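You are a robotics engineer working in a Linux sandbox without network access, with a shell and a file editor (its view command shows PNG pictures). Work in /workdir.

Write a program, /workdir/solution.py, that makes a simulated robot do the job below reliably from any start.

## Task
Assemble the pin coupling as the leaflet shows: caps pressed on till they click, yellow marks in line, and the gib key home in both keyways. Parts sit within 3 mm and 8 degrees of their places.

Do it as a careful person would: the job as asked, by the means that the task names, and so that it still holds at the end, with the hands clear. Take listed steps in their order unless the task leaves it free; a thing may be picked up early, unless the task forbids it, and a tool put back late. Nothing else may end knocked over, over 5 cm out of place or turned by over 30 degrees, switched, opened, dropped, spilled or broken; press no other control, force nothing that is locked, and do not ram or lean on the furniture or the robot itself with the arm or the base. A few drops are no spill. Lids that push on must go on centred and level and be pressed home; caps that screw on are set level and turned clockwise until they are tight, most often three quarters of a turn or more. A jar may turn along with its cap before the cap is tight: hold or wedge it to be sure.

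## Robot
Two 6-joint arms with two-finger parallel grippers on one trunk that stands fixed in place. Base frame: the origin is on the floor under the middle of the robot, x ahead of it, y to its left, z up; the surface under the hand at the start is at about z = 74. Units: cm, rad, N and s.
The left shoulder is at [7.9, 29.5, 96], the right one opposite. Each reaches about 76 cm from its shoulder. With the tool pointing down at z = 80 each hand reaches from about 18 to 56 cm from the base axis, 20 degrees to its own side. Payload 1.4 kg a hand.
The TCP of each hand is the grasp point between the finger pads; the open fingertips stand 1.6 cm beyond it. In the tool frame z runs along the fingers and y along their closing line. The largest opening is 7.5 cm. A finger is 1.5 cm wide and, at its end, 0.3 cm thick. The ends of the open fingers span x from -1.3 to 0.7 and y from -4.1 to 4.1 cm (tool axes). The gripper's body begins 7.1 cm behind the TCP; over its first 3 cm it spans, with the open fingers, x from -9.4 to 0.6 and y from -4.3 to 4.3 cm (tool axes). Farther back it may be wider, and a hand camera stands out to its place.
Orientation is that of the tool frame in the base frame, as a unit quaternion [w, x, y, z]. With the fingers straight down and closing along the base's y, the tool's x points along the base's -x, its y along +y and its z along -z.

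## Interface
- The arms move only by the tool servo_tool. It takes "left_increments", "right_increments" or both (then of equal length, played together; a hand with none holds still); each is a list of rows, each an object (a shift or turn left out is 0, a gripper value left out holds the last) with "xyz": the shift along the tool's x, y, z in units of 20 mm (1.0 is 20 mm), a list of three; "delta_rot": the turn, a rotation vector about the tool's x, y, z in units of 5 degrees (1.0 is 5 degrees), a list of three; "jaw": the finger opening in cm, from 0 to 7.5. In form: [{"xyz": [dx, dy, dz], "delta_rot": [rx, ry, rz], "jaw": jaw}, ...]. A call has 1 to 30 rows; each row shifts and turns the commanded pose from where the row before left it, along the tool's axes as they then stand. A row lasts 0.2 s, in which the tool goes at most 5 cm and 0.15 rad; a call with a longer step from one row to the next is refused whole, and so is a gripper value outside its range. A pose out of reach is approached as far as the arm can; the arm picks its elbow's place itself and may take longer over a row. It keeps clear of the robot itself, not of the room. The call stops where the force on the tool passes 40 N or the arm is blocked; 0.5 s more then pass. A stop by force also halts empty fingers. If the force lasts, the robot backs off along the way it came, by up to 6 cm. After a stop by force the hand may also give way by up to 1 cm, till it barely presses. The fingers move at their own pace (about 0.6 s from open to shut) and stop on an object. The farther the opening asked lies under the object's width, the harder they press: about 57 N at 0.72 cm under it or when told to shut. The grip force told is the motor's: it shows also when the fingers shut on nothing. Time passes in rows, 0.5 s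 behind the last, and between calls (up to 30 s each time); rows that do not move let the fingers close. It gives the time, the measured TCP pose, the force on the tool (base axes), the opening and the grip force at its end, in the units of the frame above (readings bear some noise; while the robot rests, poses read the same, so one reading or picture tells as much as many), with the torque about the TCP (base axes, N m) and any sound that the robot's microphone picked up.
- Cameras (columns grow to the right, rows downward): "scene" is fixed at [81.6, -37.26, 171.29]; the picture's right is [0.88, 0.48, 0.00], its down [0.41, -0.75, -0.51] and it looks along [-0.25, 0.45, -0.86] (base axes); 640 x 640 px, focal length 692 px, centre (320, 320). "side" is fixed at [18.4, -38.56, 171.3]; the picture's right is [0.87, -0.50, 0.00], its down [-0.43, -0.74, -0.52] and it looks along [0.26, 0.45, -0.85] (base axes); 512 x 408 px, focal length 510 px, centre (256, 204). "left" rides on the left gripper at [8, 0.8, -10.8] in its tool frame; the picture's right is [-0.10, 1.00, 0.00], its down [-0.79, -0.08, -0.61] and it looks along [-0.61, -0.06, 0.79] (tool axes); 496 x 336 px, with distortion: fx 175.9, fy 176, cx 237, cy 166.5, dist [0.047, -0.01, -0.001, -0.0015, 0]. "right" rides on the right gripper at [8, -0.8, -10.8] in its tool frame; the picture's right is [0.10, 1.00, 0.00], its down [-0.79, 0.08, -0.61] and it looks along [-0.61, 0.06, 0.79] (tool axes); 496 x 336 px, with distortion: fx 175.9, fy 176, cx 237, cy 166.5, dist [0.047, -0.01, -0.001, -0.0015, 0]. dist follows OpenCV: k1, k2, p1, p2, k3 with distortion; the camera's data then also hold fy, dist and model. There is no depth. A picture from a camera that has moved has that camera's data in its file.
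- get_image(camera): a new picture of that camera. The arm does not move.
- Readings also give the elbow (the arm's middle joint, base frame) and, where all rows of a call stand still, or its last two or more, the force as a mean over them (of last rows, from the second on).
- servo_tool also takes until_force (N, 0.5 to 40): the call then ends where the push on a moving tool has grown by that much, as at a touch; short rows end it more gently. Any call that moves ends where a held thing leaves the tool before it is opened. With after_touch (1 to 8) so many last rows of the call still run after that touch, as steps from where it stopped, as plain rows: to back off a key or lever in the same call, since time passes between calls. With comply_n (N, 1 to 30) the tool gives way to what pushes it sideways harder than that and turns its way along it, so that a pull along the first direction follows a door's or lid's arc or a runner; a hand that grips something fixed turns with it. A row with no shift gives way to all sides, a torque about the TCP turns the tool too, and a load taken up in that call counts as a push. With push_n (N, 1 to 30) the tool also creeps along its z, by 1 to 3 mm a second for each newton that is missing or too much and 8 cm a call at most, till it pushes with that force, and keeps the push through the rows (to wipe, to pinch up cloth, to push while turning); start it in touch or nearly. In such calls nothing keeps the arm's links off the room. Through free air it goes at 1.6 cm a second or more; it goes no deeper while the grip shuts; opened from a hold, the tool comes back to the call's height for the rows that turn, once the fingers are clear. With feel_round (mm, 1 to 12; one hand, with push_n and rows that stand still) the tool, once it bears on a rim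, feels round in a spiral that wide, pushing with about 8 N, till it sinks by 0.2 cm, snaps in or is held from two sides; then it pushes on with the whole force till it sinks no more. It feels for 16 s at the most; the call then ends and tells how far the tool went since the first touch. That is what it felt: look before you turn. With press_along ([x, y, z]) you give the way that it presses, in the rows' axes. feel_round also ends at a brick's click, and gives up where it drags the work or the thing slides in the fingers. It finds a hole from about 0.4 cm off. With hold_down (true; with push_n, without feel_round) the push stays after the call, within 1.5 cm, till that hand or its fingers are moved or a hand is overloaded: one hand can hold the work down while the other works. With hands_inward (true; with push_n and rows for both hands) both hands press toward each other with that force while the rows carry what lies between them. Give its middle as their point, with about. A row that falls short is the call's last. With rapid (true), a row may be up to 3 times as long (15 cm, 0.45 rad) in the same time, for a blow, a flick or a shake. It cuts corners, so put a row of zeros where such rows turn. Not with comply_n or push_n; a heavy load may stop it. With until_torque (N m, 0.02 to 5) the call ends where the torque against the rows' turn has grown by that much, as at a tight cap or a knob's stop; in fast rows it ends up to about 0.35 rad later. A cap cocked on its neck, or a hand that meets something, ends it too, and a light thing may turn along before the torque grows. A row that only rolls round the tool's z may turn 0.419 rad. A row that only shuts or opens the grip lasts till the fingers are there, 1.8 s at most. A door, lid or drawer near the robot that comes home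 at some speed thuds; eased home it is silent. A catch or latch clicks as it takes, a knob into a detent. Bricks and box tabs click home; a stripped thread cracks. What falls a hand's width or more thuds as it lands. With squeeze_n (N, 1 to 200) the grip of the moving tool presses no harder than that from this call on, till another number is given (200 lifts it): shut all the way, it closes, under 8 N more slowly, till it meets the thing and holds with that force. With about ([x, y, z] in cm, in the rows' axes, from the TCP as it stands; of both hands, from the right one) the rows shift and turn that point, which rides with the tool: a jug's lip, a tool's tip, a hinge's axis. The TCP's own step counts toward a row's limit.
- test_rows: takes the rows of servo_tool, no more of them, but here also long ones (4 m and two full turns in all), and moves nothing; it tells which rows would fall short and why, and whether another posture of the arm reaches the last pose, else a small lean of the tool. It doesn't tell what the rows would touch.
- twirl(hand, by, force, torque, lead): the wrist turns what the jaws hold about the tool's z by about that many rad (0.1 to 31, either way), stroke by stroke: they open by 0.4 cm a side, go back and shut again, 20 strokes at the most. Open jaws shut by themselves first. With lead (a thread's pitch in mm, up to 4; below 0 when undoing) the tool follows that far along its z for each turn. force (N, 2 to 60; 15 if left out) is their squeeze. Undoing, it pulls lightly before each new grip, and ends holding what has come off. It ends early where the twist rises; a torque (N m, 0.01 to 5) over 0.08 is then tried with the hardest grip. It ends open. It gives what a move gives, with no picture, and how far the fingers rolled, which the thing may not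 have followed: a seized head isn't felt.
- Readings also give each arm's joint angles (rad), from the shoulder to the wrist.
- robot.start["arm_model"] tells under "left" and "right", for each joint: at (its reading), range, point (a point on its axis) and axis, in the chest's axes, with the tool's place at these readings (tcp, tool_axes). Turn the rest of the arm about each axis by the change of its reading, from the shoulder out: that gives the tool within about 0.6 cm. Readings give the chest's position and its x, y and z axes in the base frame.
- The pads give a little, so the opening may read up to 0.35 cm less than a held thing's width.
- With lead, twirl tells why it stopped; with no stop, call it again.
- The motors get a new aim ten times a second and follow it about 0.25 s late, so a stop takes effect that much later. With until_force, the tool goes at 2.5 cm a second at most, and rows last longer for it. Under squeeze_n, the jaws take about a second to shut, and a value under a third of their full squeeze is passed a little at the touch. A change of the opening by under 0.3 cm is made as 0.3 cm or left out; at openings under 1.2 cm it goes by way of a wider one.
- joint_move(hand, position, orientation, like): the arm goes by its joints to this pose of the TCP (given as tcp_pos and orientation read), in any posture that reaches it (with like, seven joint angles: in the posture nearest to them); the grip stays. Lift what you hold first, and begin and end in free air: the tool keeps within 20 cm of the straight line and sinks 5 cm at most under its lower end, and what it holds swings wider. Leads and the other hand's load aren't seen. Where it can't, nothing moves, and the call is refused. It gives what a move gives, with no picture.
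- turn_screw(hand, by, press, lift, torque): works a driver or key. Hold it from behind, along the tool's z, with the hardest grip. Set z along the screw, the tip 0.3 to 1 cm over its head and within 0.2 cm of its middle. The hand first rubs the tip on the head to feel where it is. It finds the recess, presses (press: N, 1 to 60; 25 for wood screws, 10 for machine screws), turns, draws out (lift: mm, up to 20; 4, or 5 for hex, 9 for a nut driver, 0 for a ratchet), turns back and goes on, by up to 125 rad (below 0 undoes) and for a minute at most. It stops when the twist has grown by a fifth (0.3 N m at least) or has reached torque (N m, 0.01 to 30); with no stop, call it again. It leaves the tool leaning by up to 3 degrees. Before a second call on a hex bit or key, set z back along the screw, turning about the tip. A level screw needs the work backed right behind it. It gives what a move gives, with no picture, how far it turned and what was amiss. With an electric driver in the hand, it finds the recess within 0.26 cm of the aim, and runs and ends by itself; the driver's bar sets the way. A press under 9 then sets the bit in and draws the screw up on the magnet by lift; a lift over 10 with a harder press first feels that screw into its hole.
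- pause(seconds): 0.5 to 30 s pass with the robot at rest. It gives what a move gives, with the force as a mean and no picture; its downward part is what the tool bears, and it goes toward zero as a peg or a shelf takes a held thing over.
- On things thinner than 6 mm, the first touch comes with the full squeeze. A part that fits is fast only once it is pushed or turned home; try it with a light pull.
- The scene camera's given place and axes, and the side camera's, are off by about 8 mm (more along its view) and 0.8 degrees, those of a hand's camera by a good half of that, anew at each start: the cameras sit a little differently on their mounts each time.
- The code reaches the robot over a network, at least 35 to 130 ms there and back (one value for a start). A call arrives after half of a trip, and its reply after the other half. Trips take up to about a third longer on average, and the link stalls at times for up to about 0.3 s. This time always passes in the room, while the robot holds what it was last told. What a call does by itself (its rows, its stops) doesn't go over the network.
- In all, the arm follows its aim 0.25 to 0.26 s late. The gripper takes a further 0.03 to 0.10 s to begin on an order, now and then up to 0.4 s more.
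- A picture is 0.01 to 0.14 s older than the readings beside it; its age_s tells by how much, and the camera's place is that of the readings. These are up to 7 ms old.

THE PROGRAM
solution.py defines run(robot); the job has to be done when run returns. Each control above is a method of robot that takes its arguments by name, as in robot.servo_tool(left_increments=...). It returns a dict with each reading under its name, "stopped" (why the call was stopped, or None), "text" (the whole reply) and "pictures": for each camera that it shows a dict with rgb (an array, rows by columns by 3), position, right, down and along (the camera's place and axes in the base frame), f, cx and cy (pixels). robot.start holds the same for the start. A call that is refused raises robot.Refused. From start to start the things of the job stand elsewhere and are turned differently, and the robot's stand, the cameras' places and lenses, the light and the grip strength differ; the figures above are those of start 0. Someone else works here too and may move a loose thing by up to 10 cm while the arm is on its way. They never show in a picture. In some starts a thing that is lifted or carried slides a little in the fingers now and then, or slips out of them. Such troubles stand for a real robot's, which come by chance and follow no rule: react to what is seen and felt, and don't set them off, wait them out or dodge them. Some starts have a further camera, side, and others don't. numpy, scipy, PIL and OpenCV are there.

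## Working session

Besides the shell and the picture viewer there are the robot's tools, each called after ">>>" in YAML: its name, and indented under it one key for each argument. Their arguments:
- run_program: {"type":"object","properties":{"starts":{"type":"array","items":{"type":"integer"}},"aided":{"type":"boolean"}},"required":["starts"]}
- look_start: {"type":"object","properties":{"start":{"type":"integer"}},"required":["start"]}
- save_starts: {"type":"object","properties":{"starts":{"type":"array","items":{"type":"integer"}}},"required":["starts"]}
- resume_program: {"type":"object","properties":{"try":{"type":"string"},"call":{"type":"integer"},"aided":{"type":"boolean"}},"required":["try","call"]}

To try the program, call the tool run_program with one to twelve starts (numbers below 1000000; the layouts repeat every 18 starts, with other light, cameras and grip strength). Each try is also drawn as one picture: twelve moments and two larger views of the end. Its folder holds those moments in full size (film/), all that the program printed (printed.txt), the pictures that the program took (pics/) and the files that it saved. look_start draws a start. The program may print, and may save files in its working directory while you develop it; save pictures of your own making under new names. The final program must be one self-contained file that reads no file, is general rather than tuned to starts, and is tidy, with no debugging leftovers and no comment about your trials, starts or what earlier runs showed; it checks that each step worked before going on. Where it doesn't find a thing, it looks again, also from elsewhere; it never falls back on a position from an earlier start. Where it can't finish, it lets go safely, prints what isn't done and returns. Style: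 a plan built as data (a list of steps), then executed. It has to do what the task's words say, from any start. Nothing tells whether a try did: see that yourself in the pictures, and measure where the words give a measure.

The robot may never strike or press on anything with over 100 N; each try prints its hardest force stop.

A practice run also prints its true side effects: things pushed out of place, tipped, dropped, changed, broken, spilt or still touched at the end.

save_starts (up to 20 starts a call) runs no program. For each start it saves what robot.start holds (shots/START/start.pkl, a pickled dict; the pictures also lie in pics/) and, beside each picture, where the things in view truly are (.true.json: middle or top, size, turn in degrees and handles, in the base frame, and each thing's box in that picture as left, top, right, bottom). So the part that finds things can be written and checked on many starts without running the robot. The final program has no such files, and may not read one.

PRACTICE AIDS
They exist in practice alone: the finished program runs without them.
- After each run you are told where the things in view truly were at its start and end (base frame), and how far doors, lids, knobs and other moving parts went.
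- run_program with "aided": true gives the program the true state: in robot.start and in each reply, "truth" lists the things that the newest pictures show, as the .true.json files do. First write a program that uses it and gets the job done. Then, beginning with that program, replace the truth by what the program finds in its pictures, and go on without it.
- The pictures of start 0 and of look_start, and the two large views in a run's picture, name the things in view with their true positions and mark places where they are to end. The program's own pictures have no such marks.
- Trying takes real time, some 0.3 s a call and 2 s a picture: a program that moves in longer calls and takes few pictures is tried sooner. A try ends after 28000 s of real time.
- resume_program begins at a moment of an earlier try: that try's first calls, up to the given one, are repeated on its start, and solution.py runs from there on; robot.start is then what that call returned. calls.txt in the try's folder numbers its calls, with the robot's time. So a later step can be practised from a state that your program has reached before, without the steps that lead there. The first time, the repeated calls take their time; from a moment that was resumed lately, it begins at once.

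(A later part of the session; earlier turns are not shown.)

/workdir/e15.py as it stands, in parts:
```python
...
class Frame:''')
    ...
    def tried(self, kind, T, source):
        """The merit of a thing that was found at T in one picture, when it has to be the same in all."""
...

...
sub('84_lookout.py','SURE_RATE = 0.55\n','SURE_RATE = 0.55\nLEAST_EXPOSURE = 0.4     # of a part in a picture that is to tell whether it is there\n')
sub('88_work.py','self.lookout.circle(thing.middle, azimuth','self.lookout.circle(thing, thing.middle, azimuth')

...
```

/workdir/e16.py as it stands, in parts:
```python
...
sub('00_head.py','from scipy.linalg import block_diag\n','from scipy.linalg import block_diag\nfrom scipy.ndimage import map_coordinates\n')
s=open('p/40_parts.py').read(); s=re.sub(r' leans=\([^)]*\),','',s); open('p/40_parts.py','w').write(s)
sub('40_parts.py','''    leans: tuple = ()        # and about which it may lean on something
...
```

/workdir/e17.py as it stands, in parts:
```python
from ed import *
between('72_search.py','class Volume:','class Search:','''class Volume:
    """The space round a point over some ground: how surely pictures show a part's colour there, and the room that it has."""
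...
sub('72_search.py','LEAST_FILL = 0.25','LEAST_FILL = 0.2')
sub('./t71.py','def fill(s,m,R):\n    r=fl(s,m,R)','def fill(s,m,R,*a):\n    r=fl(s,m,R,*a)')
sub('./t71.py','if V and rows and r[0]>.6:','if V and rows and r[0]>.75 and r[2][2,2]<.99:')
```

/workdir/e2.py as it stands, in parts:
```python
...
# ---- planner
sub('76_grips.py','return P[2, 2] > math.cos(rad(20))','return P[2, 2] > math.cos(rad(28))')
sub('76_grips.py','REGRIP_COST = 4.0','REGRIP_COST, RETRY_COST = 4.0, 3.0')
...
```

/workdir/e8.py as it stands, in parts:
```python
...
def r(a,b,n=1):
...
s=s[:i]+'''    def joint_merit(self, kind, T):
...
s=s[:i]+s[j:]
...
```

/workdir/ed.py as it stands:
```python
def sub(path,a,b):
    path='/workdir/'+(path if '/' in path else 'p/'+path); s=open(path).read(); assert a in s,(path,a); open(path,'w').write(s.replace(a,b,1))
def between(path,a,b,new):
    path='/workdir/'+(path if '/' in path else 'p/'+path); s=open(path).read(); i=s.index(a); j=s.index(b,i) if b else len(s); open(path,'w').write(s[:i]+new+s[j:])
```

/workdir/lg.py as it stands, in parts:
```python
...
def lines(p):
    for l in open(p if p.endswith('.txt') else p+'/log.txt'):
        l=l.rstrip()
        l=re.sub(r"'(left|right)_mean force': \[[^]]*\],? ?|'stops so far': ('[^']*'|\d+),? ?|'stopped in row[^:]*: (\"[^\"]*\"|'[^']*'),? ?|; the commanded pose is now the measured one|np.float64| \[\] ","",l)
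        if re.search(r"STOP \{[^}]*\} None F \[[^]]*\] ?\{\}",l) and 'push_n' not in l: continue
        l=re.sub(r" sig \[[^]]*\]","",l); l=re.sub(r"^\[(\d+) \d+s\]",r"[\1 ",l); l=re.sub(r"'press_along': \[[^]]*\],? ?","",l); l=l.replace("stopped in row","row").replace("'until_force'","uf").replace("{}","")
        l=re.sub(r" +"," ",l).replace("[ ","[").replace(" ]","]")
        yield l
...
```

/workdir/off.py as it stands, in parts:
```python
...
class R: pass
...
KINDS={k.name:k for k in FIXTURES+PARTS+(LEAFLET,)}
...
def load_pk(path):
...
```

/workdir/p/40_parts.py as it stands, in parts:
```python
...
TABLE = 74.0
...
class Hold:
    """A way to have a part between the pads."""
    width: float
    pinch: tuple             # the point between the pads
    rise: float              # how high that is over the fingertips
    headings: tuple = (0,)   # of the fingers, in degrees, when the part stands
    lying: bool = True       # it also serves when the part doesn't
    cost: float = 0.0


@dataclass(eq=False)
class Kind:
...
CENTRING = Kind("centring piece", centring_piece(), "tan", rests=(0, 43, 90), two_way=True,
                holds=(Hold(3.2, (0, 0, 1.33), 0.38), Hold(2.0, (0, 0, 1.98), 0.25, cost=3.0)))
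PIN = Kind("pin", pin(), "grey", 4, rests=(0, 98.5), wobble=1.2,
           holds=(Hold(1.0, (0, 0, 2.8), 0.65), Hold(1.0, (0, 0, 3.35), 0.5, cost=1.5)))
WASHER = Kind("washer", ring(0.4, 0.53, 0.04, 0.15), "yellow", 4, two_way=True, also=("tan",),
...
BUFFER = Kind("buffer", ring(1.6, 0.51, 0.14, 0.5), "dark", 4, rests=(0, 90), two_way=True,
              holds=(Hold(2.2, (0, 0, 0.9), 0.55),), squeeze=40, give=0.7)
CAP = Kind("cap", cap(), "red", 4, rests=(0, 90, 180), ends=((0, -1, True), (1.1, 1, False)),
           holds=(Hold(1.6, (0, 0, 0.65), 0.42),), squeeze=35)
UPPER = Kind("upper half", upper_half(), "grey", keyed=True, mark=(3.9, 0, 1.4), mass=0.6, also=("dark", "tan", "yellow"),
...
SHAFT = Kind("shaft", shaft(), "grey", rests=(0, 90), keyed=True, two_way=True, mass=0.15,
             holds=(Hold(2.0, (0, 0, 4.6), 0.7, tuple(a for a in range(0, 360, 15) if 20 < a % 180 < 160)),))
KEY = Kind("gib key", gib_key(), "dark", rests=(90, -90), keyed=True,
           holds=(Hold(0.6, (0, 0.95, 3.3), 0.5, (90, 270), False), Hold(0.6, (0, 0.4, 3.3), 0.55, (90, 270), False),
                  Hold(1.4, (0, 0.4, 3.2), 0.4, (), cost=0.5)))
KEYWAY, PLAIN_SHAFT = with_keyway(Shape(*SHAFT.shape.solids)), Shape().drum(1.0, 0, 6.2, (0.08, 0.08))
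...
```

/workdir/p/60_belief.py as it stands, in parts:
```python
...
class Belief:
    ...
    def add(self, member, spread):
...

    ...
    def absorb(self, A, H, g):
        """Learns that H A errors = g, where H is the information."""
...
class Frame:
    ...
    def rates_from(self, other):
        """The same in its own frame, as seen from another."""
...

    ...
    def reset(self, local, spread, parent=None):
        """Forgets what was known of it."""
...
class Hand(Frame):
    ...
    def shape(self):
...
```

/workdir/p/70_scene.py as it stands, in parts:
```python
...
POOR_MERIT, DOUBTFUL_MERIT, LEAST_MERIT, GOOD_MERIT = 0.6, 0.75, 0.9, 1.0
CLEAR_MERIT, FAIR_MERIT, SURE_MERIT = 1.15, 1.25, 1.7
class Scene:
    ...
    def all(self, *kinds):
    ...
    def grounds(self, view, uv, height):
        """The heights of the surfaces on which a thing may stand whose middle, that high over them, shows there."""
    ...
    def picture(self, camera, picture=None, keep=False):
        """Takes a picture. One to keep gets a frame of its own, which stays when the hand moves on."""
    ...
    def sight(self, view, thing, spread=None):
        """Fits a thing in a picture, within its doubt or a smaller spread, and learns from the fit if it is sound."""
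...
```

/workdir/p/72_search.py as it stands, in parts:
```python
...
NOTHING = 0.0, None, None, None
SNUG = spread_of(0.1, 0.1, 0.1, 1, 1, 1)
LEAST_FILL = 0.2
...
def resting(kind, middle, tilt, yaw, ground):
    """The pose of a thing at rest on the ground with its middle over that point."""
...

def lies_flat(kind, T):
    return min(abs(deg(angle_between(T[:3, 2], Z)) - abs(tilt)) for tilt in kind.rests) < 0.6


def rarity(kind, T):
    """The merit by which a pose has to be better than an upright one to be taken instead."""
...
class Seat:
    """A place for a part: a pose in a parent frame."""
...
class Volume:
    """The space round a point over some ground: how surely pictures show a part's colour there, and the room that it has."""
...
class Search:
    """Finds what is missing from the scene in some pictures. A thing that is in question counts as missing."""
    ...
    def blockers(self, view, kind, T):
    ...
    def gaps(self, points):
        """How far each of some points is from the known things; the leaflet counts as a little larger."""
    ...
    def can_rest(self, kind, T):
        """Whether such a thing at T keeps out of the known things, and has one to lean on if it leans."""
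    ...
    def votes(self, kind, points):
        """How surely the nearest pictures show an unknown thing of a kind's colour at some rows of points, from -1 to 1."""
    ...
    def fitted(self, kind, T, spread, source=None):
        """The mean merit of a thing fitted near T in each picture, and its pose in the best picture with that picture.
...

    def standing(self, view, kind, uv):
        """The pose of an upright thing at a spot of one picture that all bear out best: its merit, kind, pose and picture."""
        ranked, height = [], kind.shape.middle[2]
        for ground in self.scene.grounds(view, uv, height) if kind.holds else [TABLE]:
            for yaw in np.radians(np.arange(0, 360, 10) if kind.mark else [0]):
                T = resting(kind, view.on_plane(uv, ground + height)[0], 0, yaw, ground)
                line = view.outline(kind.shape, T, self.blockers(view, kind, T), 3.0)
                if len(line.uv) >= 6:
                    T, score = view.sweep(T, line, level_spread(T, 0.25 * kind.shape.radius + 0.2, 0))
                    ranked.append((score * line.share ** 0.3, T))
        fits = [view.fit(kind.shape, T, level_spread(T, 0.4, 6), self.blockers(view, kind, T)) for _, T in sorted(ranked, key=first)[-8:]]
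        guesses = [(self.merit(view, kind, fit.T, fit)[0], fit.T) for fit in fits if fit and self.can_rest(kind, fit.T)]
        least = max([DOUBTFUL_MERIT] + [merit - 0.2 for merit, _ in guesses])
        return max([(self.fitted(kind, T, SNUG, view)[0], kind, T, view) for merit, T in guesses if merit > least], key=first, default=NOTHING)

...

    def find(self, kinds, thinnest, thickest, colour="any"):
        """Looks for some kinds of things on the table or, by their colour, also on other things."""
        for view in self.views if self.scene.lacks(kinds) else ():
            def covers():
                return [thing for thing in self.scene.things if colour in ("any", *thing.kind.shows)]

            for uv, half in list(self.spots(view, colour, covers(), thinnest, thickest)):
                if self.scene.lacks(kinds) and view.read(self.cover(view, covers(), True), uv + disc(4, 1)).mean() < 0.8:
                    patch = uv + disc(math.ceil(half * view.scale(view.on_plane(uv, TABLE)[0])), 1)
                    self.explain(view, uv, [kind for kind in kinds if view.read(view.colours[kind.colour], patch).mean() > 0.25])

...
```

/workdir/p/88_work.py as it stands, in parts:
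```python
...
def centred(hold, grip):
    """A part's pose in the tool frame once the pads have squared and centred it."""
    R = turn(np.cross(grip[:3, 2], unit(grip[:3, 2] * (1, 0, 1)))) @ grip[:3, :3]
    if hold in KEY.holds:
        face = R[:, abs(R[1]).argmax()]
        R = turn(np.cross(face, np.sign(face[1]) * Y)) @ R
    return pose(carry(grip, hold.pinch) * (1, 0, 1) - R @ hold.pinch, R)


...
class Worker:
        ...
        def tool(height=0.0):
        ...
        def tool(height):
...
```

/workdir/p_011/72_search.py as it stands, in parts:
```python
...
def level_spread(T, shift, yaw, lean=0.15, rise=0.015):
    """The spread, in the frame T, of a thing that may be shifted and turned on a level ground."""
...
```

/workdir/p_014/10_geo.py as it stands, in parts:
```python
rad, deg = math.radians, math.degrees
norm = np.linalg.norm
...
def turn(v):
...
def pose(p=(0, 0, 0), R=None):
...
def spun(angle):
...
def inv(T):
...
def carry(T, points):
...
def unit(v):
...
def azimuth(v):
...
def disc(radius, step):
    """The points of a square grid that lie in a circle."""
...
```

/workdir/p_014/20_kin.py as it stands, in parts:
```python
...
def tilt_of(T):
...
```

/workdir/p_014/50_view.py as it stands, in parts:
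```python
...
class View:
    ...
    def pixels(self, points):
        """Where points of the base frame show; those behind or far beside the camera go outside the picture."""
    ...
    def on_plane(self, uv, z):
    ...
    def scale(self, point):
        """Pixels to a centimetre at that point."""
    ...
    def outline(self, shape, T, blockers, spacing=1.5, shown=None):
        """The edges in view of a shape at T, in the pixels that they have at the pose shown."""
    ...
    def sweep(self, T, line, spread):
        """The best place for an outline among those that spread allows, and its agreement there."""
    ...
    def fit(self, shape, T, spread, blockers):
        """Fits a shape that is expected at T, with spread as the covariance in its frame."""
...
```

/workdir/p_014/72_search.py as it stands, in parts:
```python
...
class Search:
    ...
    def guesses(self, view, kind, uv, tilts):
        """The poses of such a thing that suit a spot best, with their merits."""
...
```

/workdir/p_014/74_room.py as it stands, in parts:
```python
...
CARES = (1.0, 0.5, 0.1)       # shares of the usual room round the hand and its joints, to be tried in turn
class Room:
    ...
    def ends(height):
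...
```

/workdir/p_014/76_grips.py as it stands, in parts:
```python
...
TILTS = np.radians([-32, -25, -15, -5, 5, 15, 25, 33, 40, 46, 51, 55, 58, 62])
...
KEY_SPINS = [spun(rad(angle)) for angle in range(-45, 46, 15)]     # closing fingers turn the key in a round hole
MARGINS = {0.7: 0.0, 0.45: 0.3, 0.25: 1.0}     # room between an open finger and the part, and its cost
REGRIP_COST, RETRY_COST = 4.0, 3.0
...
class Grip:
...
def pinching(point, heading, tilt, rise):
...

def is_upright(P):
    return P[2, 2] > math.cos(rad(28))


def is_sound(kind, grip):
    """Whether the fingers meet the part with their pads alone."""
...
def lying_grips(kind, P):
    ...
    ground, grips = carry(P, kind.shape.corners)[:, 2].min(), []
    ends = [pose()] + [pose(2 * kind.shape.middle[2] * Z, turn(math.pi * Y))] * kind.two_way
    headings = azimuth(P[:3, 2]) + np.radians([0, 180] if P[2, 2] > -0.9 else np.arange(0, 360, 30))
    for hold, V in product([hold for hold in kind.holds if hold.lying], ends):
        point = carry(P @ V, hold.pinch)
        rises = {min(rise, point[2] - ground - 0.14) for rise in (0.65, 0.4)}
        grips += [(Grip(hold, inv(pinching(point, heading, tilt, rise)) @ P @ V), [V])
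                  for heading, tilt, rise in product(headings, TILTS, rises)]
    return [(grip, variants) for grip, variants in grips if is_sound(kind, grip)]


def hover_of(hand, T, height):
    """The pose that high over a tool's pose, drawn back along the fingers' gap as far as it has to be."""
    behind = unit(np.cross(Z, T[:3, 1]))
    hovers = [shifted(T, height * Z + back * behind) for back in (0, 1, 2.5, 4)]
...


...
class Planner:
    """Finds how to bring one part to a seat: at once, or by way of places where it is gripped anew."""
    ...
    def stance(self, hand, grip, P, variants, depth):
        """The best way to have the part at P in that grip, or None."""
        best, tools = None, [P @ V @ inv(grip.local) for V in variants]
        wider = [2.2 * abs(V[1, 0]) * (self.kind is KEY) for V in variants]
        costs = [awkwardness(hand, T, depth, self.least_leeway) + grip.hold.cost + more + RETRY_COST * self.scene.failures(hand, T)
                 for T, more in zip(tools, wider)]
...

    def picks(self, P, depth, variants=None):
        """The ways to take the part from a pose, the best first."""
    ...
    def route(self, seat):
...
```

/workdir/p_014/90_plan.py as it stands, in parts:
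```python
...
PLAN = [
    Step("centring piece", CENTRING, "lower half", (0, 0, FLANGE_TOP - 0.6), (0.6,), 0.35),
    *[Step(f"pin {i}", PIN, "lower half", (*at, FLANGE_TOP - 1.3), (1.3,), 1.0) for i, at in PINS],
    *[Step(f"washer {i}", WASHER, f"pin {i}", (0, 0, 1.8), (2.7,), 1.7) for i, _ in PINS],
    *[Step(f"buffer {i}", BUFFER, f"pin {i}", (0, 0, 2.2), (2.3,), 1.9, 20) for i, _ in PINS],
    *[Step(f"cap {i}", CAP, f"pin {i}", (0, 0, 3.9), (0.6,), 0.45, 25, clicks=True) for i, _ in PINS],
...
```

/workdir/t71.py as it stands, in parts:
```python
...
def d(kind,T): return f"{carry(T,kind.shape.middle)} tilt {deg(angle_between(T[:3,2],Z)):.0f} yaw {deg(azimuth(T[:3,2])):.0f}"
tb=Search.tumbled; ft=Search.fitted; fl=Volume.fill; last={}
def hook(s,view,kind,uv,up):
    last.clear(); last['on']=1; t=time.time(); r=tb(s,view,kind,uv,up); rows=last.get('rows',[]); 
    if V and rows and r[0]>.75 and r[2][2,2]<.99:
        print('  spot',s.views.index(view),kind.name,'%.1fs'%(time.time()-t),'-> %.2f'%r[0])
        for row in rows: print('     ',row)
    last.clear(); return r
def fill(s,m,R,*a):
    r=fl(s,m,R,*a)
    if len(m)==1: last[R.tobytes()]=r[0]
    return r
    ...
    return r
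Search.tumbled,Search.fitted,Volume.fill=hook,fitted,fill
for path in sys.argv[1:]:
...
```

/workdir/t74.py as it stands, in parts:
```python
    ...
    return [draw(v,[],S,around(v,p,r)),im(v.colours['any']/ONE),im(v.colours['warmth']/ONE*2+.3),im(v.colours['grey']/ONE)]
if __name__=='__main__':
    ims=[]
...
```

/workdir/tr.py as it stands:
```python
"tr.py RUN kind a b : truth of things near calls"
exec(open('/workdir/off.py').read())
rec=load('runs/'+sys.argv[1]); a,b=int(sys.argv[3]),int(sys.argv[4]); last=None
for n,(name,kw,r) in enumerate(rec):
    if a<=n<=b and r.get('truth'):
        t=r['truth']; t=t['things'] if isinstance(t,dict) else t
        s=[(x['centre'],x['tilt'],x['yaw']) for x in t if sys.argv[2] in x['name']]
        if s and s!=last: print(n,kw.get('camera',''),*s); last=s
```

```bash
cd /workdir && for r in 79 83 84 85; do echo $r; python3 lg.py runs/014_start$r 0 9999 "STEP|left the" | grep -B1 "left the" | cut -c1-100;  python3 lg.py runs/014_start$r 0 9999 "SEARCHED" | cut -c1-14 | tr '\n' ' '; echo; done
```

```text
79
[162 STEP pin 4
[175 TROUBLE the pin left the fingers
--
[652 STEP shaft
[676 TROUBLE the shaft left the fingers
[29 SEARCHED [ [185 SEARCHED  [237 SEARCHED  [268 SEARCHED  [295 SEARCHED  [326 SEARCHED  [687 SEARCHED  [715 SEARCHED  [743 SEARCHED  [771 SEARCHED  [826 SEARCHED  
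83
[160 STEP pin 4
[172 TROUBLE the pin left the fingers
[24 SEARCHED [ [182 SEARCHED  [203 SEARCHED  [227 SEARCHED  [248 SEARCHED  [274 SEARCHED  [300 SEARCHED  [326 SEARCHED  [335 SEARCHED  [361 SEARCHED  
84
[575 STEP cap 4
[588 TROUBLE the cap left the fingers
[29 SEARCHED [ [599 SEARCHED  [654 SEARCHED  [682 SEARCHED  [710 SEARCHED  [738 SEARCHED  
85
[656 STEP cap 4
[852 TROUBLE the cap left the fingers
--
[958 STEP shaft
[974 TROUBLE the shaft left the fingers
[28 SEARCHED [ [766 SEARCHED  [797 SEARCHED  [827 SEARCHED  [862 SEARCHED  [982 SEARCHED  [1041 SEARCHED 
```

```bash
cd /workdir && cat > e18.py <<'EOF'
from ed import *
between('72_search.py','''    def standing(self''','''    def find(self''','''    def guesses(self, view, kind, uv, tilt):
        """The poses of such a thing, resting at a tilt, whose edges suit a spot best."""
        ranked, height = [], carry(resting(kind, np.zeros(3), rad(tilt), 0, 0), kind.shape.middle)[2]
        for ground in self.scene.grounds(view, uv, height) if kind.holds else [TABLE]:
            for yaw in np.radians(np.arange(0, 360, 10 if kind.mark else 20) if tilt % 180 or kind.mark else [0]):
                T = resting(kind, view.on_plane(uv, ground + height)[0], rad(tilt), yaw, ground)
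                line = view.outline(kind.shape, T, self.blockers(view, kind, T), 3.0)
                if len(line.uv) >= 6:
                    T, score = view.sweep(T, line, level_spread(T, 0.25 * kind.shape.radius + 0.2, 0))
                    ranked.append((score * line.share ** 0.3, T))
        fits = [view.fit(kind.shape, T, level_spread(T, 0.4, 6), self.blockers(view, kind, T))
                for _, T in sorted(ranked, key=first)[-8 if kind.mark else -3:]]
        rated = [(self.merit(view, kind, fit.T, fit)[0], fit.T) for fit in fits if fit and self.can_rest(kind, fit.T)]
        return [T for merit, T in rated if merit > max([DOUBTFUL_MERIT] + [other - 0.2 for other, _ in rated])]

    def standing(self, view, kind, uv):
        """The upright pose for a spot that all pictures bear out best: their merit, the kind, the pose and the picture."""
        return max([(self.fitted(kind, T, SNUG, view)[0], kind, T, view) for T in self.guesses(view, kind, uv, 0)],
                   key=first, default=NOTHING)

    def anyhow(self, view, kind, uv, rivals):
        """The same for a part that may also lie or lean, among some rival poses and their pictures."""
        rays = {ground: np.array([view.on_plane(uv + disc(2, 2), ground + height) for height in (0.2, 0.5, 0.9, 1.4)])
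                for ground in self.scene.grounds(view, uv, 0.6)}
        volumes = [Volume(self, kind, ray.mean((0, 1)), ground) for ground, ray in rays.items() if np.max(self.votes(kind, ray)) > LEAST_FILL]

        def fill(T):
            return max(volume.fill(carry(T, [kind.shape.middle]), T[None, :3, :3])[0] for volume in volumes)

        poses = [T for volume in volumes for T in volume.poses() if self.can_rest(kind, T) and fill(T) > LEAST_FILL]
        if not poses:
            return NOTHING
        fullest = max(poses, key=fill)
        middle, sources = carry(fullest, kind.shape.middle), sorted(self.views, key=lambda other: -self.merit(other, kind, fullest)[1])[:3]
        poses = [(T, sources[0]) for T in poses] + [(T, source) for source in sources for tilt in kind.rests if tilt
                                                    for T in self.guesses(source, kind, source.pixels(middle), tilt)]
        return max([(self.fitted(kind, T, SNUG, source)[0] - rarity(kind, T) + min(fill(T) - fill(fullest), 0), kind, T, source)
                    for T, source in rivals + [entry for entry in poses if fill(entry[0]) > fill(fullest) - 0.2]], key=first)

    def explain(self, view, uv, kinds):
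        """Adds the thing that accounts best for a spot, if one does, and returns it. Unless that is sure, more is tried."""
        uprights = [kind for kind in kinds if 0 in kind.rests]
        best = merit, kind, T, _ = max([NOTHING] + [self.standing(view, kind, uv) for kind in uprights], key=first)
        if DOUBTFUL_MERIT < merit < SURE_MERIT:
            for other in sorted((other for other in self.views if other is not view), key=lambda other: self.merit(other, kind, T)[1])[-2:]:
                best = max([best] + [self.standing(other, each, other.pixels(carry(T, kind.shape.middle))) for each in uprights], key=first)
        if best[0] < SURE_MERIT or best[1] is CENTRING or self.scene.upset:
            found = [self.anyhow(view, kind, uv, [best[2:]] * (kind is best[1])) for kind in kinds if not kind.mark]
            best = max(found + [best] * all(entry[1] is not best[1] for entry in found), key=first, default=NOTHING)
        merit, kind, T, view = best
        if merit > LEAST_MERIT and all(norm(carry(T, kind.shape.middle) - point) > 1.5 for point in self.scene.empty):
            thing = self.admit(kind, T, level_spread(T, 1.5, 6, *(() if lies_flat(kind, T) else (7, 0.25))), merit, view)
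            thing.checked = T[2, 2] > 0.99 and not self.scene.upset
            return thing
        return None

    def admit(self, kind, T, spread, merit, source=None):
        """Adds a thing. One that lies is held to where it was found, since its highlights would draw a loose fit aside."""
        thing = self.scene.add(kind, T, spread)
        thing.merit = merit
        if not is_upright(T):
            found = level_spread(T, 1 / source.scale(thing.middle), 3, 2, 0.12)
            self.scene.belief.absorb(thing.rates_from(source.frame), np.linalg.inv(found), np.zeros(6))
        for view in sorted(self.views, key=lambda other: other is not source):
            self.scene.sight(view, thing, level_spread(T, 0.1, 6) if view is source else None)
        return thing

''')
sub('76_grips.py','''def is_upright(P):
    return P[2, 2] > math.cos(rad(28))


''','')
sub('72_search.py','''def lies_flat''','''def is_upright(T):
    return T[2, 2] > math.cos(rad(28))


def lies_flat''')
sub('./t71.py','tb=Search.tumbled','tb=Search.anyhow')
sub('./t71.py','Search.tumbled,','Search.anyhow,')
sub('./t71.py','for row in rows: print','for row in sorted(rows,key=lambda s:-float(s.split()[-3])-float(s.split()[-5])+float(s.split()[-1]))[:4]: print')
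sub('./t71.py','last[R.tobytes()]=r[0]','last[R.tobytes()]=max(r[0],last.get(R.tobytes(),-9))')
EOF
python3 e18.py && (python3 t71.py -v v/first_014_start{76,73,84}.pkl > v/a.txt 2>&1 & (python3 cap.py 014_start79 pin4 180 190;python3 cap.py 014_start83 pin4 180 205; python3 cap.py 014_start84 cap4 590 600;  python3 cap.py 014_start85 cap4 850 865; python3 cap.py 014_start85 shaft 975 985) 2>&1 | tail; wait; cat v/a.txt); ls v/search*
```

```text
saved 185 6
saved 182 6
saved 203 6
saved 599 6
saved 862 6
saved 982 5
  spot 0 pin 1.4s -> 1.01
      [41.84  6.49 76.25] tilt 0 yaw -133 fill 9.00 merit 0.44 rar 0.00
      [43.18  7.5  75.11] tilt 74 yaw 7 fill 0.72 merit 1.18 rar 0.16
      [42.41  7.45 74.72] tilt 98 yaw -172 fill 0.67 merit 1.06 rar 0.06
      [42.71  7.49 74.95] tilt 107 yaw -173 fill 0.73 merit 1.06 rar 0.16
v/first_014_start76.pkl 117s lacks ['pin']
  => pin [43.01  7.61 74.93] tilt 74 yaw 8 1.14
  spot 0 pin 1.3s -> 0.96
      [59.49  1.6  74.72] tilt 98 yaw -20 fill 0.51 merit 1.03 rar 0.06
      [59.39  1.62 74.77] tilt 100 yaw -14 fill 0.52 merit 1.03 rar 0.16
      [59.63  1.87 74.72] tilt 99 yaw -38 fill 0.41 merit 1.00 rar 0.06
      [58.7   1.91 74.92] tilt 81 yaw 161 fill 0.48 merit 0.93 rar 0.16
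v/first_014_start73.pkl 82s lacks ['pin']
  => pin [59.4   1.53 74.71] tilt 99 yaw -21 0.99
  spot 2 centring piece 2.3s -> 1.66
      [52.29 11.7  75.1 ] tilt 0 yaw -169 fill 9.00 merit 1.65 rar 0.00
      [52.13 11.7  75.49] tilt 43 yaw 96 fill 0.45 merit 1.75 rar 0.06
      [52.12 11.72 75.49] tilt 43 yaw 96 fill 0.45 merit 1.75 rar 0.06
      [52.11 11.73 75.49] tilt 43 yaw 86 fill 0.46 merit 1.73 rar 0.06
v/first_014_start84.pkl 76s lacks []
  => centring piece [52.13 11.71 75.48] tilt 43 yaw 96 1.66
v/search_014_start73_205.pkl
v/search_014_start73_217.pkl
v/search_014_start73_247.pkl
v/search_014_start79_185.pkl
v/search_014_start79_687.pkl
v/search_014_start79_715.pkl
v/search_014_start83_182.pkl
v/search_014_start83_203.pkl
v/search_014_start84_599.pkl
v/search_014_start85_862.pkl
v/search_014_start85_982.pkl
```

```bash
cd /workdir && cat > e19.py <<'EOF'
from ed import *
sub('72_search.py','''        """The same for a part that may also lie or lean, among some rival poses and their pictures."""''','''        """A list of the same for a part that may also lie or lean, with some rival poses and their pictures."""''')
sub('72_search.py','''        if not poses:
            return NOTHING
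''','''        if not poses:
            return []
''')
between('72_search.py','''        return max([(self.fitted(kind, T, SNUG, source)[0] - rarity''','''
    def explain''','''        return [(self.fitted(kind, T, SNUG, source)[0] - rarity(kind, T) + min(fill(T) - fill(fullest), 0), kind, T, source)
                for T, source in rivals + [entry for entry in poses if fill(entry[0]) > fill(fullest) - 0.2]]
''')
between('72_search.py','''        if best[0] < SURE_MERIT or best[1] is CENTRING''','''        if merit > LEAST_MERIT and all''','''        unsure = best[0] < SURE_MERIT or best[1] is CENTRING or self.scene.upset
        found = [entry for kind in kinds if unsure and not kind.mark for entry in self.anyhow(view, kind, uv, [best[2:]] * (kind is best[1]))]
        merit, kind, T, view = max(found + [best] * all(entry[1] is not best[1] for entry in found), key=first)
''')
sub('72_search.py','''            thing.checked = T[2, 2] > 0.99 and not self.scene.upset
''','''            thing.checked = not self.scene.upset and all(entry[2][2, 2] > 0.99 for entry in found if entry[0] > merit - 0.2)
''')
sub('./t71.py','''r=tb(s,view,kind,uv,up); rows''','''rr=tb(s,view,kind,uv,up); r=max(rr+[NOTHING],key=first); rows''')
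sub('./t71.py','''last.clear(); return r''','''last.clear(); return rr''')
EOF
python3 e19.py && (python3 t71.py -v v/search_014_start{73_205,79_185,79_687,85_982}.pkl > v/a.txt 2>&1; cp v/a.png v/b.png) & cd /workdir; sleep 1; sed 's#v/a.png#v/c.png#' t71.py > t71b.py; python3 t71b.py -v v/search_014_start{83_182,83_203,84_599,85_862}.pkl > v/b.txt 2>&1; wait; cat v/a.txt v/b.txt; python3 tr.py 014_start79 "drive pin" 184 186 | cut -c1-200; python3 tr.py 014_start83 "drive pin" 180 204 | tail -2| cut -c1-200;  python3 tr.py 014_start79 "keywayed shaft" 680 687 | tail -1;  python3 tr.py 014_start85 "keywayed shaft" 976 982 | tail -1
python3 -c "
import cv2,numpy as np
a,b=cv2.imread('v/b.png'),cv2.imread('v/c.png'); w=max(a.shape[1],b.shape[1]); cv2.imwrite('v/a.png',np.vstack([np.pad(x,((0,0),(0,w-x.shape[1]),(0,0))) for x in (a,b)]))"
```

```text
v/search_014_start73_205.pkl 68s lacks ['pin']
  spot 0 pin 1.4s -> 1.30
      [44.94  5.45 74.72] tilt 98 yaw -64 fill 0.76 merit 1.36 rar 0.06
      [44.8   5.58 74.72] tilt 99 yaw -63 fill 0.74 merit 1.33 rar 0.06
      [44.84  5.55 74.72] tilt 99 yaw -61 fill 0.75 merit 1.32 rar 0.06
      [44.65  5.51 74.72] tilt 98 yaw -71 fill 0.62 merit 1.24 rar 0.06
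  spot 1 gib key 0.8s -> 0.75
      [60.74 50.63 74.3 ] tilt 90 yaw 180 fill 0.42 merit 0.81 rar 0.06
      [59.1  50.17 74.3 ] tilt 90 yaw 14 fill 0.36 merit 0.80 rar 0.06
      [60.73 50.13 74.3 ] tilt 90 yaw 166 fill 0.40 merit 0.75 rar 0.06
      [60.95 50.43 74.3 ] tilt 90 yaw 179 fill 0.33 merit 0.81 rar 0.06
  spot 1 gib key 0.7s -> 0.80
      [56.08 50.87 74.3 ] tilt 90 yaw 177 fill 0.48 merit 0.86 rar 0.06
      [55.54 50.85 74.3 ] tilt 90 yaw -1 fill 0.46 merit 0.85 rar 0.06
      [57.1  50.55 74.3 ] tilt 90 yaw 179 fill 0.38 merit 0.93 rar 0.06
      [55.58 50.62 74.3 ] tilt 90 yaw -1 fill 0.39 merit 0.84 rar 0.06
v/search_014_start79_185.pkl 11s lacks ['gib key']
  => pin [44.82  5.56 74.72] tilt 99 yaw -63 1.30
  spot 0 shaft 1.3s -> 1.37
      [ 56.03 -12.72  77.1 ] tilt 0 yaw -104 fill 9.00 merit 0.70 rar 0.00
      [ 59.85 -12.61  75.  ] tilt 90 yaw -45 fill 0.61 merit 1.43 rar 0.06
      [ 59.31 -13.03  75.  ] tilt 90 yaw 136 fill 0.46 merit 1.57 rar 0.06
      [ 59.88 -12.41  75.  ] tilt 90 yaw -43 fill 0.58 merit 1.44 rar 0.06
  spot 0 pin 0.8s -> 0.80
      [ 60.91 -13.61  74.72] tilt 98 yaw -41 fill 0.91 merit 0.87 rar 0.06
      [ 60.51 -13.08  74.73] tilt 98 yaw -41 fill 0.89 merit 0.69 rar 0.06
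      [ 60.39 -13.12  74.72] tilt 98 yaw 134 fill 0.92 merit 0.57 rar 0.06
  spot 0 pin 0.3s -> 1.06
      [31.31 -9.31 74.72] tilt 98 yaw -54 fill 0.86 merit 1.12 rar 0.06
      [30.99 -8.92 74.72] tilt 98 yaw 134 fill 0.78 merit 0.94 rar 0.06
v/search_014_start79_687.pkl 37s lacks ['pin']
  => shaft [ 59.48 -12.92  75.01] tilt 90 yaw -52 1.37
  => pin [31.25 -9.11 74.72] tilt 99 yaw -55 1.17
  spot 0 shaft 0.6s -> 1.67
      [47.43 49.05 75.  ] tilt 90 yaw 129 fill 0.62 merit 1.73 rar 0.06
      [47.43 48.96 75.  ] tilt 90 yaw 127 fill 0.61 merit 1.73 rar 0.06
      [47.29 49.03 75.  ] tilt 90 yaw 125 fill 0.59 merit 1.72 rar 0.06
      [47.49 48.96 75.  ] tilt 90 yaw -50 fill 0.61 merit 1.68 rar 0.06
v/search_014_start85_982.pkl 2s lacks []
  => shaft [47.45 48.98 74.99] tilt 90 yaw 129 1.67
  spot 0 pin 1.7s -> 1.22
      [50.57 23.63 74.72] tilt 98 yaw -133 fill 0.91 merit 1.28 rar 0.06
      [50.53 23.48 74.72] tilt 98 yaw -126 fill 0.87 merit 1.22 rar 0.06
      [51.18 24.33 74.73] tilt 98 yaw 46 fill 0.86 merit 1.16 rar 0.06
      [50.85 23.86 74.72] tilt 99 yaw 48 fill 0.87 merit 1.10 rar 0.06
  spot 1 gib key 0.5s -> 0.80
      [ 22.41 -14.29  74.3 ] tilt 90 yaw 90 fill 0.93 merit 0.86 rar 0.06
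      [ 22.34 -13.56  74.3 ] tilt 90 yaw -87 fill 0.92 merit 0.81 rar 0.06
      [ 22.69 -14.16  74.3 ] tilt 90 yaw 94 fill 0.78 merit 0.86 rar 0.06
      [ 22.86 -13.97  74.3 ] tilt 90 yaw 103 fill 0.91 merit 0.67 rar 0.06
  spot 1 gib key 0.4s -> 0.77
      [ 23.75 -60.24  74.3 ] tilt 90 yaw 87 fill 0.28 merit 0.82 rar 0.06
      [ 23.9  -59.79  74.3 ] tilt 90 yaw 82 fill 0.13 merit 0.97 rar 0.06
      [ 23.76 -60.03  74.3 ] tilt 90 yaw -83 fill 0.21 merit 0.70 rar 0.06
v/search_014_start83_182.pkl 21s lacks ['gib key']
  => pin [50.64 23.67 74.7 ] tilt 99 yaw -132 1.29
  spot 0 shaft 1.1s -> 1.05
      [51.16 24.04 75.  ] tilt 90 yaw 39 fill 0.20 merit 1.11 rar 0.06
  spot 0 pin 1.2s -> 1.21
      [50.65 23.44 74.72] tilt 99 yaw -134 fill 0.85 merit 1.32 rar 0.06
      [50.97 23.73 74.72] tilt 98 yaw -134 fill 0.86 merit 1.28 rar 0.06
      [51.46 24.23 74.72] tilt 98 yaw 46 fill 0.89 merit 1.18 rar 0.06
      [51.32 24.29 74.72] tilt 99 yaw 47 fill 0.86 merit 1.18 rar 0.06
v/search_014_start83_203.pkl 16s lacks ['pin']
  => pin [50.66 23.44 74.72] tilt 99 yaw -134 1.29
v/search_014_start84_599.pkl 14s lacks []
  => cap [39.78 -3.98 74.55] tilt 0 yaw -140 1.67
  spot 1 gib key 0.6s -> 0.85
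      [45.99 66.89 74.3 ] tilt 90 yaw 26 fill 0.42 merit 0.96 rar 0.06
      [46.11 66.69 74.3 ] tilt 90 yaw 32 fill 0.46 merit 0.88 rar 0.06
      [46.57 66.4  74.3 ] tilt 90 yaw -152 fill 0.43 merit 0.89 rar 0.06
      [46.33 66.89 74.3 ] tilt 90 yaw -137 fill 0.43 merit 0.89 rar 0.06
v/search_014_start85_862.pkl 26s lacks ['gib key']
  => cap [34.42  4.49 74.55] tilt 0 yaw -94 1.86
184 scene ([45.7, 6.4, 74.7], 98, -169.0) ([53.4, -8.6, 80.2], 0, -106.0) ([53.4, -13.4, 80.2], 0, 96.0) ([48.6, -8.6, 80.2], 0, -121.0)
191  ([48.4, -8.4, 80.2], 0, -99.0) ([51.1, 22.3, 74.7], 99, 127.0) ([43.6, -3.6, 80.2], 0, -163.0) ([48.4, -3.6, 80.2], 0, 108.0)
192  ([48.4, -8.4, 80.2], 0, -99.0) ([51.2, 22.2, 74.7], 98, 128.0) ([43.6, -3.6, 80.2], 0, -163.0) ([48.4, -3.6, 80.2], 0, 108.0)
680  ([61.2, -11.0, 75.0], 90, 46.0)
976 right ([47.3, 48.3, 75.0], 90, 39.0)
```

View /workdir/v/a.png

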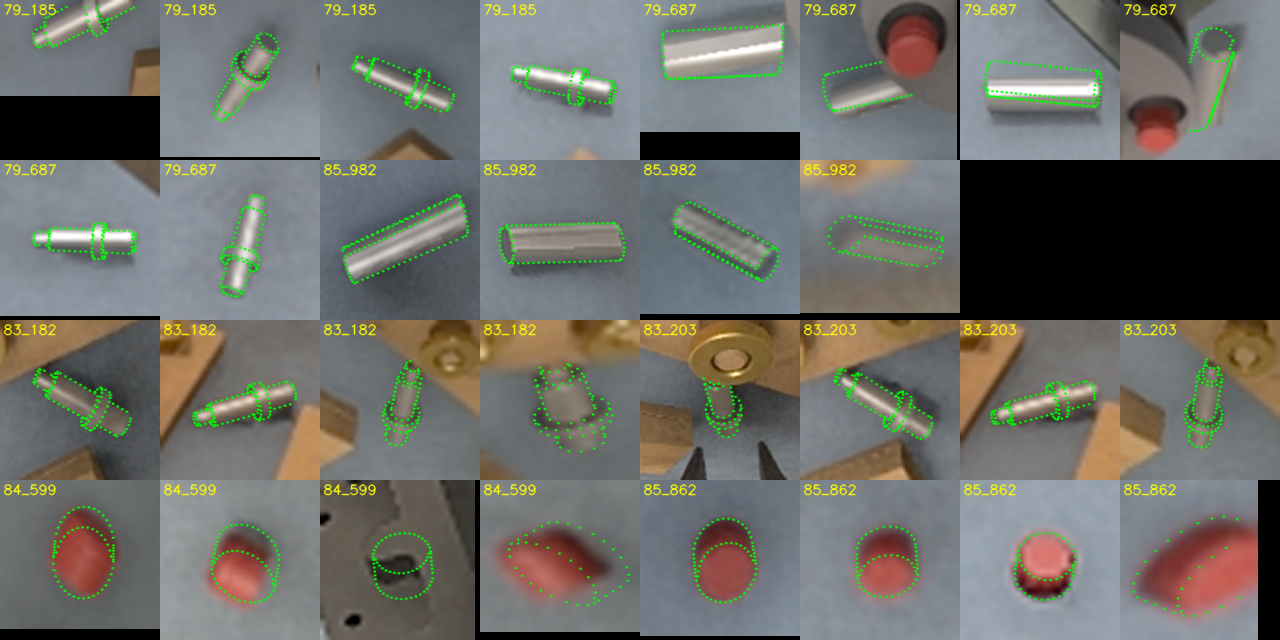

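```bash
cd /workdir && python3 - <<'EOF'
from ed import *
sub('72_search.py','''        if merit > LEAST_MERIT and all(norm''','''        if merit > (LEAST_MERIT if is_upright(T) else DOUBTFUL_MERIT) and all(norm''')
sub('72_search.py','''        if merit > (LEAST_MERIT''','''        if kind and merit > (LEAST_MERIT''')
EOF
cat > t76.py <<'EOF'
"Monte Carlo: is there a route for a part dropped at random?"
from off import *
import glob,random
STEP={'centring piece':'centringpiece','pin':'pin3','washer':'washer2','buffer':'buffer2','cap':'cap2','shaft':'shaft','gib key':'gibkey'}
def case(name,seed,tilt=None):
    rng=np.random.default_rng(seed); kind=KINDS[name]
    paths=sorted(glob.glob(f'runs/014_*/state_*_{STEP[name]}.pkl')); path=paths[seed%len(paths)]
    W,done=load_pk(path); S=W.scene; S.empty=[]; S.upset=True; S.shunned=[]
    step=[s for s in PLAN if s.name.replace(' ','')==STEP[name]][0]
    seat=Seat(done[step.on],pose(step.at),step.rims,step.bite,step.force,step.clicks)
    th=[t for t in S.all(kind) if t.state=='loose'][0]; a=th.middle
    tilts=[t for t in kind.rests if t] or [0]
    while True:
        p=a+(seat.T[:3,3]-a)*rng.uniform(.1,.9)+np.r_[rng.normal(0,4,2),0]
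        T=resting(kind,p,rad(tilt if tilt is not None else tilts[rng.integers(len(tilts))]),rng.uniform(0,6.3),TABLE)
        if Search(S,[],th).gaps(carry(T,kind.shape.skin)).min()>0 and 22<p[0]<72: break
    th.reset(T,level_spread(T,.1,2)); th.depth=0; th.turn_known=kind is not SHAFT; th.merit=1.6
    return S,th,seat,path
if __name__=='__main__':
  for name in sys.argv[2:]:
    name,_,tilt=name.partition('@'); res=[]; t0=time.time()
    for seed in range(int(sys.argv[1])):
        S,th,seat,path=case(name,seed,float(tilt) if tilt else None); r='-'
        for care in CARES:
            P=Planner(S,th,care); route=P.route(seat)
            if route.pick:
                r=('D' if route.seat is seat else 'S' if is_upright(route.seat.T) else 'B')+{1.0:'',.5:"'",.1:'"'}[care]; break
        else:
            r='x' if not P.picks(th.T,0) else 'n'
            r+=f"({seed}:{th.middle[0]:.0f},{th.middle[1]:.0f} g{Search(S,[],th).gaps(carry(th.T,th.kind.shape.skin)).min():.1f})"
        res.append(r)
    print(name,tilt,'%.0fs'%(time.time()-t0),' '.join(res),flush=True)
EOF
(timeout 560 python3 t76.py 24 pin "gib key" washer "centring piece" > v/a.txt 2>&1 & timeout 560 python3 t76.py 24 shaft cap@90 cap@180 buffer > v/b.txt 2>&1; wait; cat v/a.txt v/b.txt)
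```

```text
pin  110s D B D D B' D D B" D B B B x(12:61,6 g1.9) D D B" B D B' B D D B D
gib key  17s B B S S x(4:56,9 g0.1) B" x(6:62,5 g2.9) B B B S S' B S B B B" x(17:65,-14 g0.8) S B B x(21:60,-2 g0.7) S x(23:64,-1 g4.0)
washer  36s D D D D D D D D D D D D D D D D D D D D D x(21:59,-0 g0.1) D D
centring piece  110s D B S S B" D B B B B D D D S D D B B D D D D D S
shaft  29s B S x(2:61,-7 g1.1) S S B' S x(7:46,-12 g0.2) S x(9:60,44 g0.4) S S S S n(14:61,-6 g2.7) S S S S n(19:57,-1 g1.1) S S x(22:61,28 g4.0) S
```

```bash
cd /workdir && cat > e20.py <<'EOF'
from ed import *
sub('40_parts.py','''    cost: float = 0.0

''','''    cost: float = 0.0
    endwise: bool = False    # the pads are on its two ends

''')
sub('40_parts.py','''Hold(1.0, (0, 0, 3.35), 0.5, cost=1.5)))''','''Hold(1.0, (0, 0, 3.35), 0.5, cost=1.5),
                  Hold(1.0, (0, 0, 0.6), 0.5, (), cost=3.0), Hold(4.5, (0, 0, 2.25), 0.5, (), cost=5.0, endwise=True)))''')
sub('40_parts.py','''if 20 < a % 180 < 160)),))''','''if 20 < a % 180 < 160)),
                    Hold(2.0, (0, 0, 3.1), 0.7, (), cost=2.0), Hold(6.2, (0, 0, 3.1), 0.7, (), cost=4.0, endwise=True)))''')
sub('40_parts.py','''Hold(1.4, (0, 0.4, 3.2), 0.4, (), cost=0.5)))''','''Hold(1.4, (0, 0.4, 3.2), 0.4, (), cost=0.5), Hold(0.6, (0, 0, 1.2), 0.4, (), cost=3.0),
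                  Hold(3.9, (0, 0, 1.95), 0.4, (), cost=4.0, endwise=True)))''')
sub('40_parts.py','''holds=(Hold(2.2, (0, 0, 0.9), 0.55),), squeeze''','''holds=(Hold(2.2, (0, 0, 0.9), 0.55), Hold(1.6, (0, 0, 0.8), 0.7, (), cost=3.0, endwise=True)), squeeze''')
sub('40_parts.py','''holds=(Hold(1.6, (0, 0, 0.65), 0.42),), squeeze''','''holds=(Hold(1.6, (0, 0, 0.65), 0.42), Hold(1.1, (0, 0, 0.55), 0.6, (), cost=3.0, endwise=True)), squeeze''')
between('76_grips.py','''    headings = azimuth(P[:3, 2])''','''

def hover_of''','''    headings = azimuth(P[:3, 2]) + np.radians([0, 180] if P[2, 2] > -0.9 else np.arange(0, 360, 30))
    for hold in [hold for hold in kind.holds if hold.lying and (abs(P[2, 2]) < 0.3 or not hold.endwise)]:
        for V in ends[:1 if hold.pinch[2] == kind.shape.middle[2] else 2]:
            point = carry(P @ V, hold.pinch)
            rises = {min(rise, point[2] - ground - 0.14) for rise in (0.65, 0.4)}
            variants = [inv(P) @ pose(point) @ spun(angle) @ pose(-point) @ P @ V for angle in ASKEW[:1 if hold.endwise else 3]]
            grips += [(Grip(hold, inv(pinching(point, heading + hold.endwise * math.pi / 2, tilt, rise)) @ P @ V), variants)
                      for heading, tilt, rise in product(headings, TILTS, rises)]
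    return [(grip, variants) for grip, variants in grips if is_sound(kind, grip)]
''')
sub('76_grips.py','''MARGINS = {''','''ASKEW = np.radians([0, 22, -22])                                   # and a part that lies
MARGINS = {''')
sub('76_grips.py','''        wider = [2.2 * abs(V[1, 0]) * (self.kind is KEY) for V in variants]
''','''        wider = [2.2 * abs(V[1, 0]) * (self.kind is KEY) + 1.8 * norm(V[:2, 2]) for V in variants]
''')
sub('76_grips.py','''grip.hold.cost + more + RETRY''','''grip.hold.cost + more * (1 if is_upright(P) else 4) + RETRY''')
sub('76_grips.py','''        """The best way to have the part at P in that grip, or None."""
        best, tools''','''        """The best way to have the part at P in that grip, or None."""
        if abs((P @ inv(grip.local))[2, 1]) > 0.5 and len(variants) == 1:
            return None
        best, tools''' if 0 else '''        """The best way to have the part at P in that grip, or None."""
        best, tools''')
between('88_work.py','''    R = turn(np.cross(grip[:3, 2], unit(''','''    if hold in KEY''','''    R = turn(np.cross(grip[:3, 2], unit(grip[:3, 2] * (Y if hold.endwise else 1 - Y)))) @ grip[:3, :3]
''')
EOF
python3 e20.py; cat > t77.py <<'EOF'
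from t76 import *
import cProfile,pstats
for spec in sys.argv[1:]:
    name,seed,*tilt=spec.split(':'); S,th,seat,path=case(name,int(seed),*map(float,tilt))
    for care in CARES:
        t0=time.time(); P=Planner(S,th,care); pk=P.picks(th.T,0); t1=time.time(); route=P.route(seat)
        print(spec,care,th.middle,'yaw %.0f'%deg(azimuth(th.T[:3,2])),len(pk),[(p.hand.name[0],p.grip.hold.width,round(deg(tilt_of(p.tool(th.T)))),round(p.cost,1)) for p in pk[:4]],'%.1fs %.1fs'%(t1-t0,time.time()-t1),route.pick and ('D' if route.seat is seat else 'S' if is_upright(route.seat.T) else 'B'),flush=True)
        if route.pick: break
EOF
(timeout 500 python3 t77.py pin:12 "gib key:"{4,6,17,21,23} shaft:{2,7,9,14,19,22} > v/a.txt 2>&1 & timeout 500 python3 t77.py cap:{0,1,2}:90 buffer:{0,1} cap:0:180 > v/b.txt 2>&1; wait; sed 's/np.float64//g' v/a.txt v/b.txt)
```

```text
pin:12 1.0 [60.55  6.27 74.72] yaw 65 0 [] 0.2s 0.2s None
pin:12 0.5 [60.55  6.27 74.72] yaw 65 0 [] 0.2s 0.2s None
pin:12 0.1 [60.55  6.27 74.72] yaw 65 2 [('l', 4.5, 25, (8.5)), ('l', 4.5, 25, (9.0))] 0.2s 2.0s B
gib key:4 1.0 [55.8   8.74 74.3 ] yaw 39 2 [('l', 3.9, 33, (5.5)), ('l', 3.9, 40, (5.7))] 0.2s 0.8s B
gib key:6 1.0 [61.84  4.82 74.3 ] yaw 176 0 [] 0.2s 0.2s None
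gib key:6 0.5 [61.84  4.82 74.3 ] yaw 176 0 [] 0.2s 0.2s None
gib key:6 0.1 [61.84  4.82 74.3 ] yaw 176 0 [] 0.2s 0.2s None
gib key:17 1.0 [ 65.28 -14.23  74.3 ] yaw 0 3 [('r', 1.4, 40, (5.3)), ('r', 1.4, 46, (5.3)), ('r', 1.4, 33, (6.8))] 0.1s 1.2s B
gib key:21 1.0 [60.25 -1.51 74.3 ] yaw -132 0 [] 0.2s 0.1s None
gib key:21 0.5 [60.25 -1.51 74.3 ] yaw -132 0 [] 0.2s 0.2s None
gib key:21 0.1 [60.25 -1.51 74.3 ] yaw -132 0 [] 0.2s 0.2s None
gib key:23 1.0 [64.05 -0.9  74.3 ] yaw -164 0 [] 0.2s 0.2s None
gib key:23 0.5 [64.05 -0.9  74.3 ] yaw -164 0 [] 0.2s 0.2s None
gib key:23 0.1 [64.05 -0.9  74.3 ] yaw -164 0 [] 0.2s 0.2s None
shaft:2 1.0 [61.06 -6.81 75.  ] yaw 20 2 [('l', 6.2, 51, (8.0)), ('l', 6.2, 51, (8.4))] 0.6s 1.4s B
shaft:7 1.0 [ 45.83 -12.    75.  ] yaw -3 21 [('r', 6.2, 33, (4.6)), ('r', 6.2, 25, (4.6)), ('r', 6.2, 40, (4.8)), ('r', 6.2, 25, (4.9))] 0.9s 3.9s B
shaft:9 1.0 [60.37 44.46 75.  ] yaw -77 34 [('l', 2.0, 46, (4.6)), ('l', 2.0, 40, (4.6)), ('l', 2.0, 46, (4.6)), ('l', 2.0, 40, (4.7))] 0.2s 0.9s S
shaft:14 1.0 [61.02 -5.79 75.  ] yaw -101 0 [] 0.3s 0.3s None
shaft:14 0.5 [61.02 -5.79 75.  ] yaw -101 0 [] 0.3s 0.3s None
shaft:14 0.1 [61.02 -5.79 75.  ] yaw -101 2 [('r', 2.0, 46, (3.5)), ('r', 2.0, 40, (6.5))] 0.3s 0.5s S
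shaft:19 1.0 [56.73 -1.44 75.  ] yaw 22 0 [] 0.7s 0.7s None
shaft:19 0.5 [56.73 -1.44 75.  ] yaw 22 4 [('r', 2.0, 25, (6.7)), ('l', 6.2, 51, (6.8)), ('l', 6.2, 46, (6.9)), ('l', 6.2, 51, (7.1))] 0.7s 2.0s B
shaft:22 1.0 [61.06 27.72 75.  ] yaw -98 87 [('l', 2.0, 40, (4.0)), ('l', 2.0, 33, (4.0)), ('l', 2.0, 33, (4.1)), ('l', 2.0, 40, (4.1))] 0.2s 2.8s S
cap:0:90 1.0 [58.84  8.6  74.79] yaw 6 4 [('l', 1.1, 33, (6.9)), ('l', 1.1, 33, (7.6)), ('l', 1.1, -15, (7.7)), ('l', 1.1, -15, (8.3))] 0.3s 433.8s None
```

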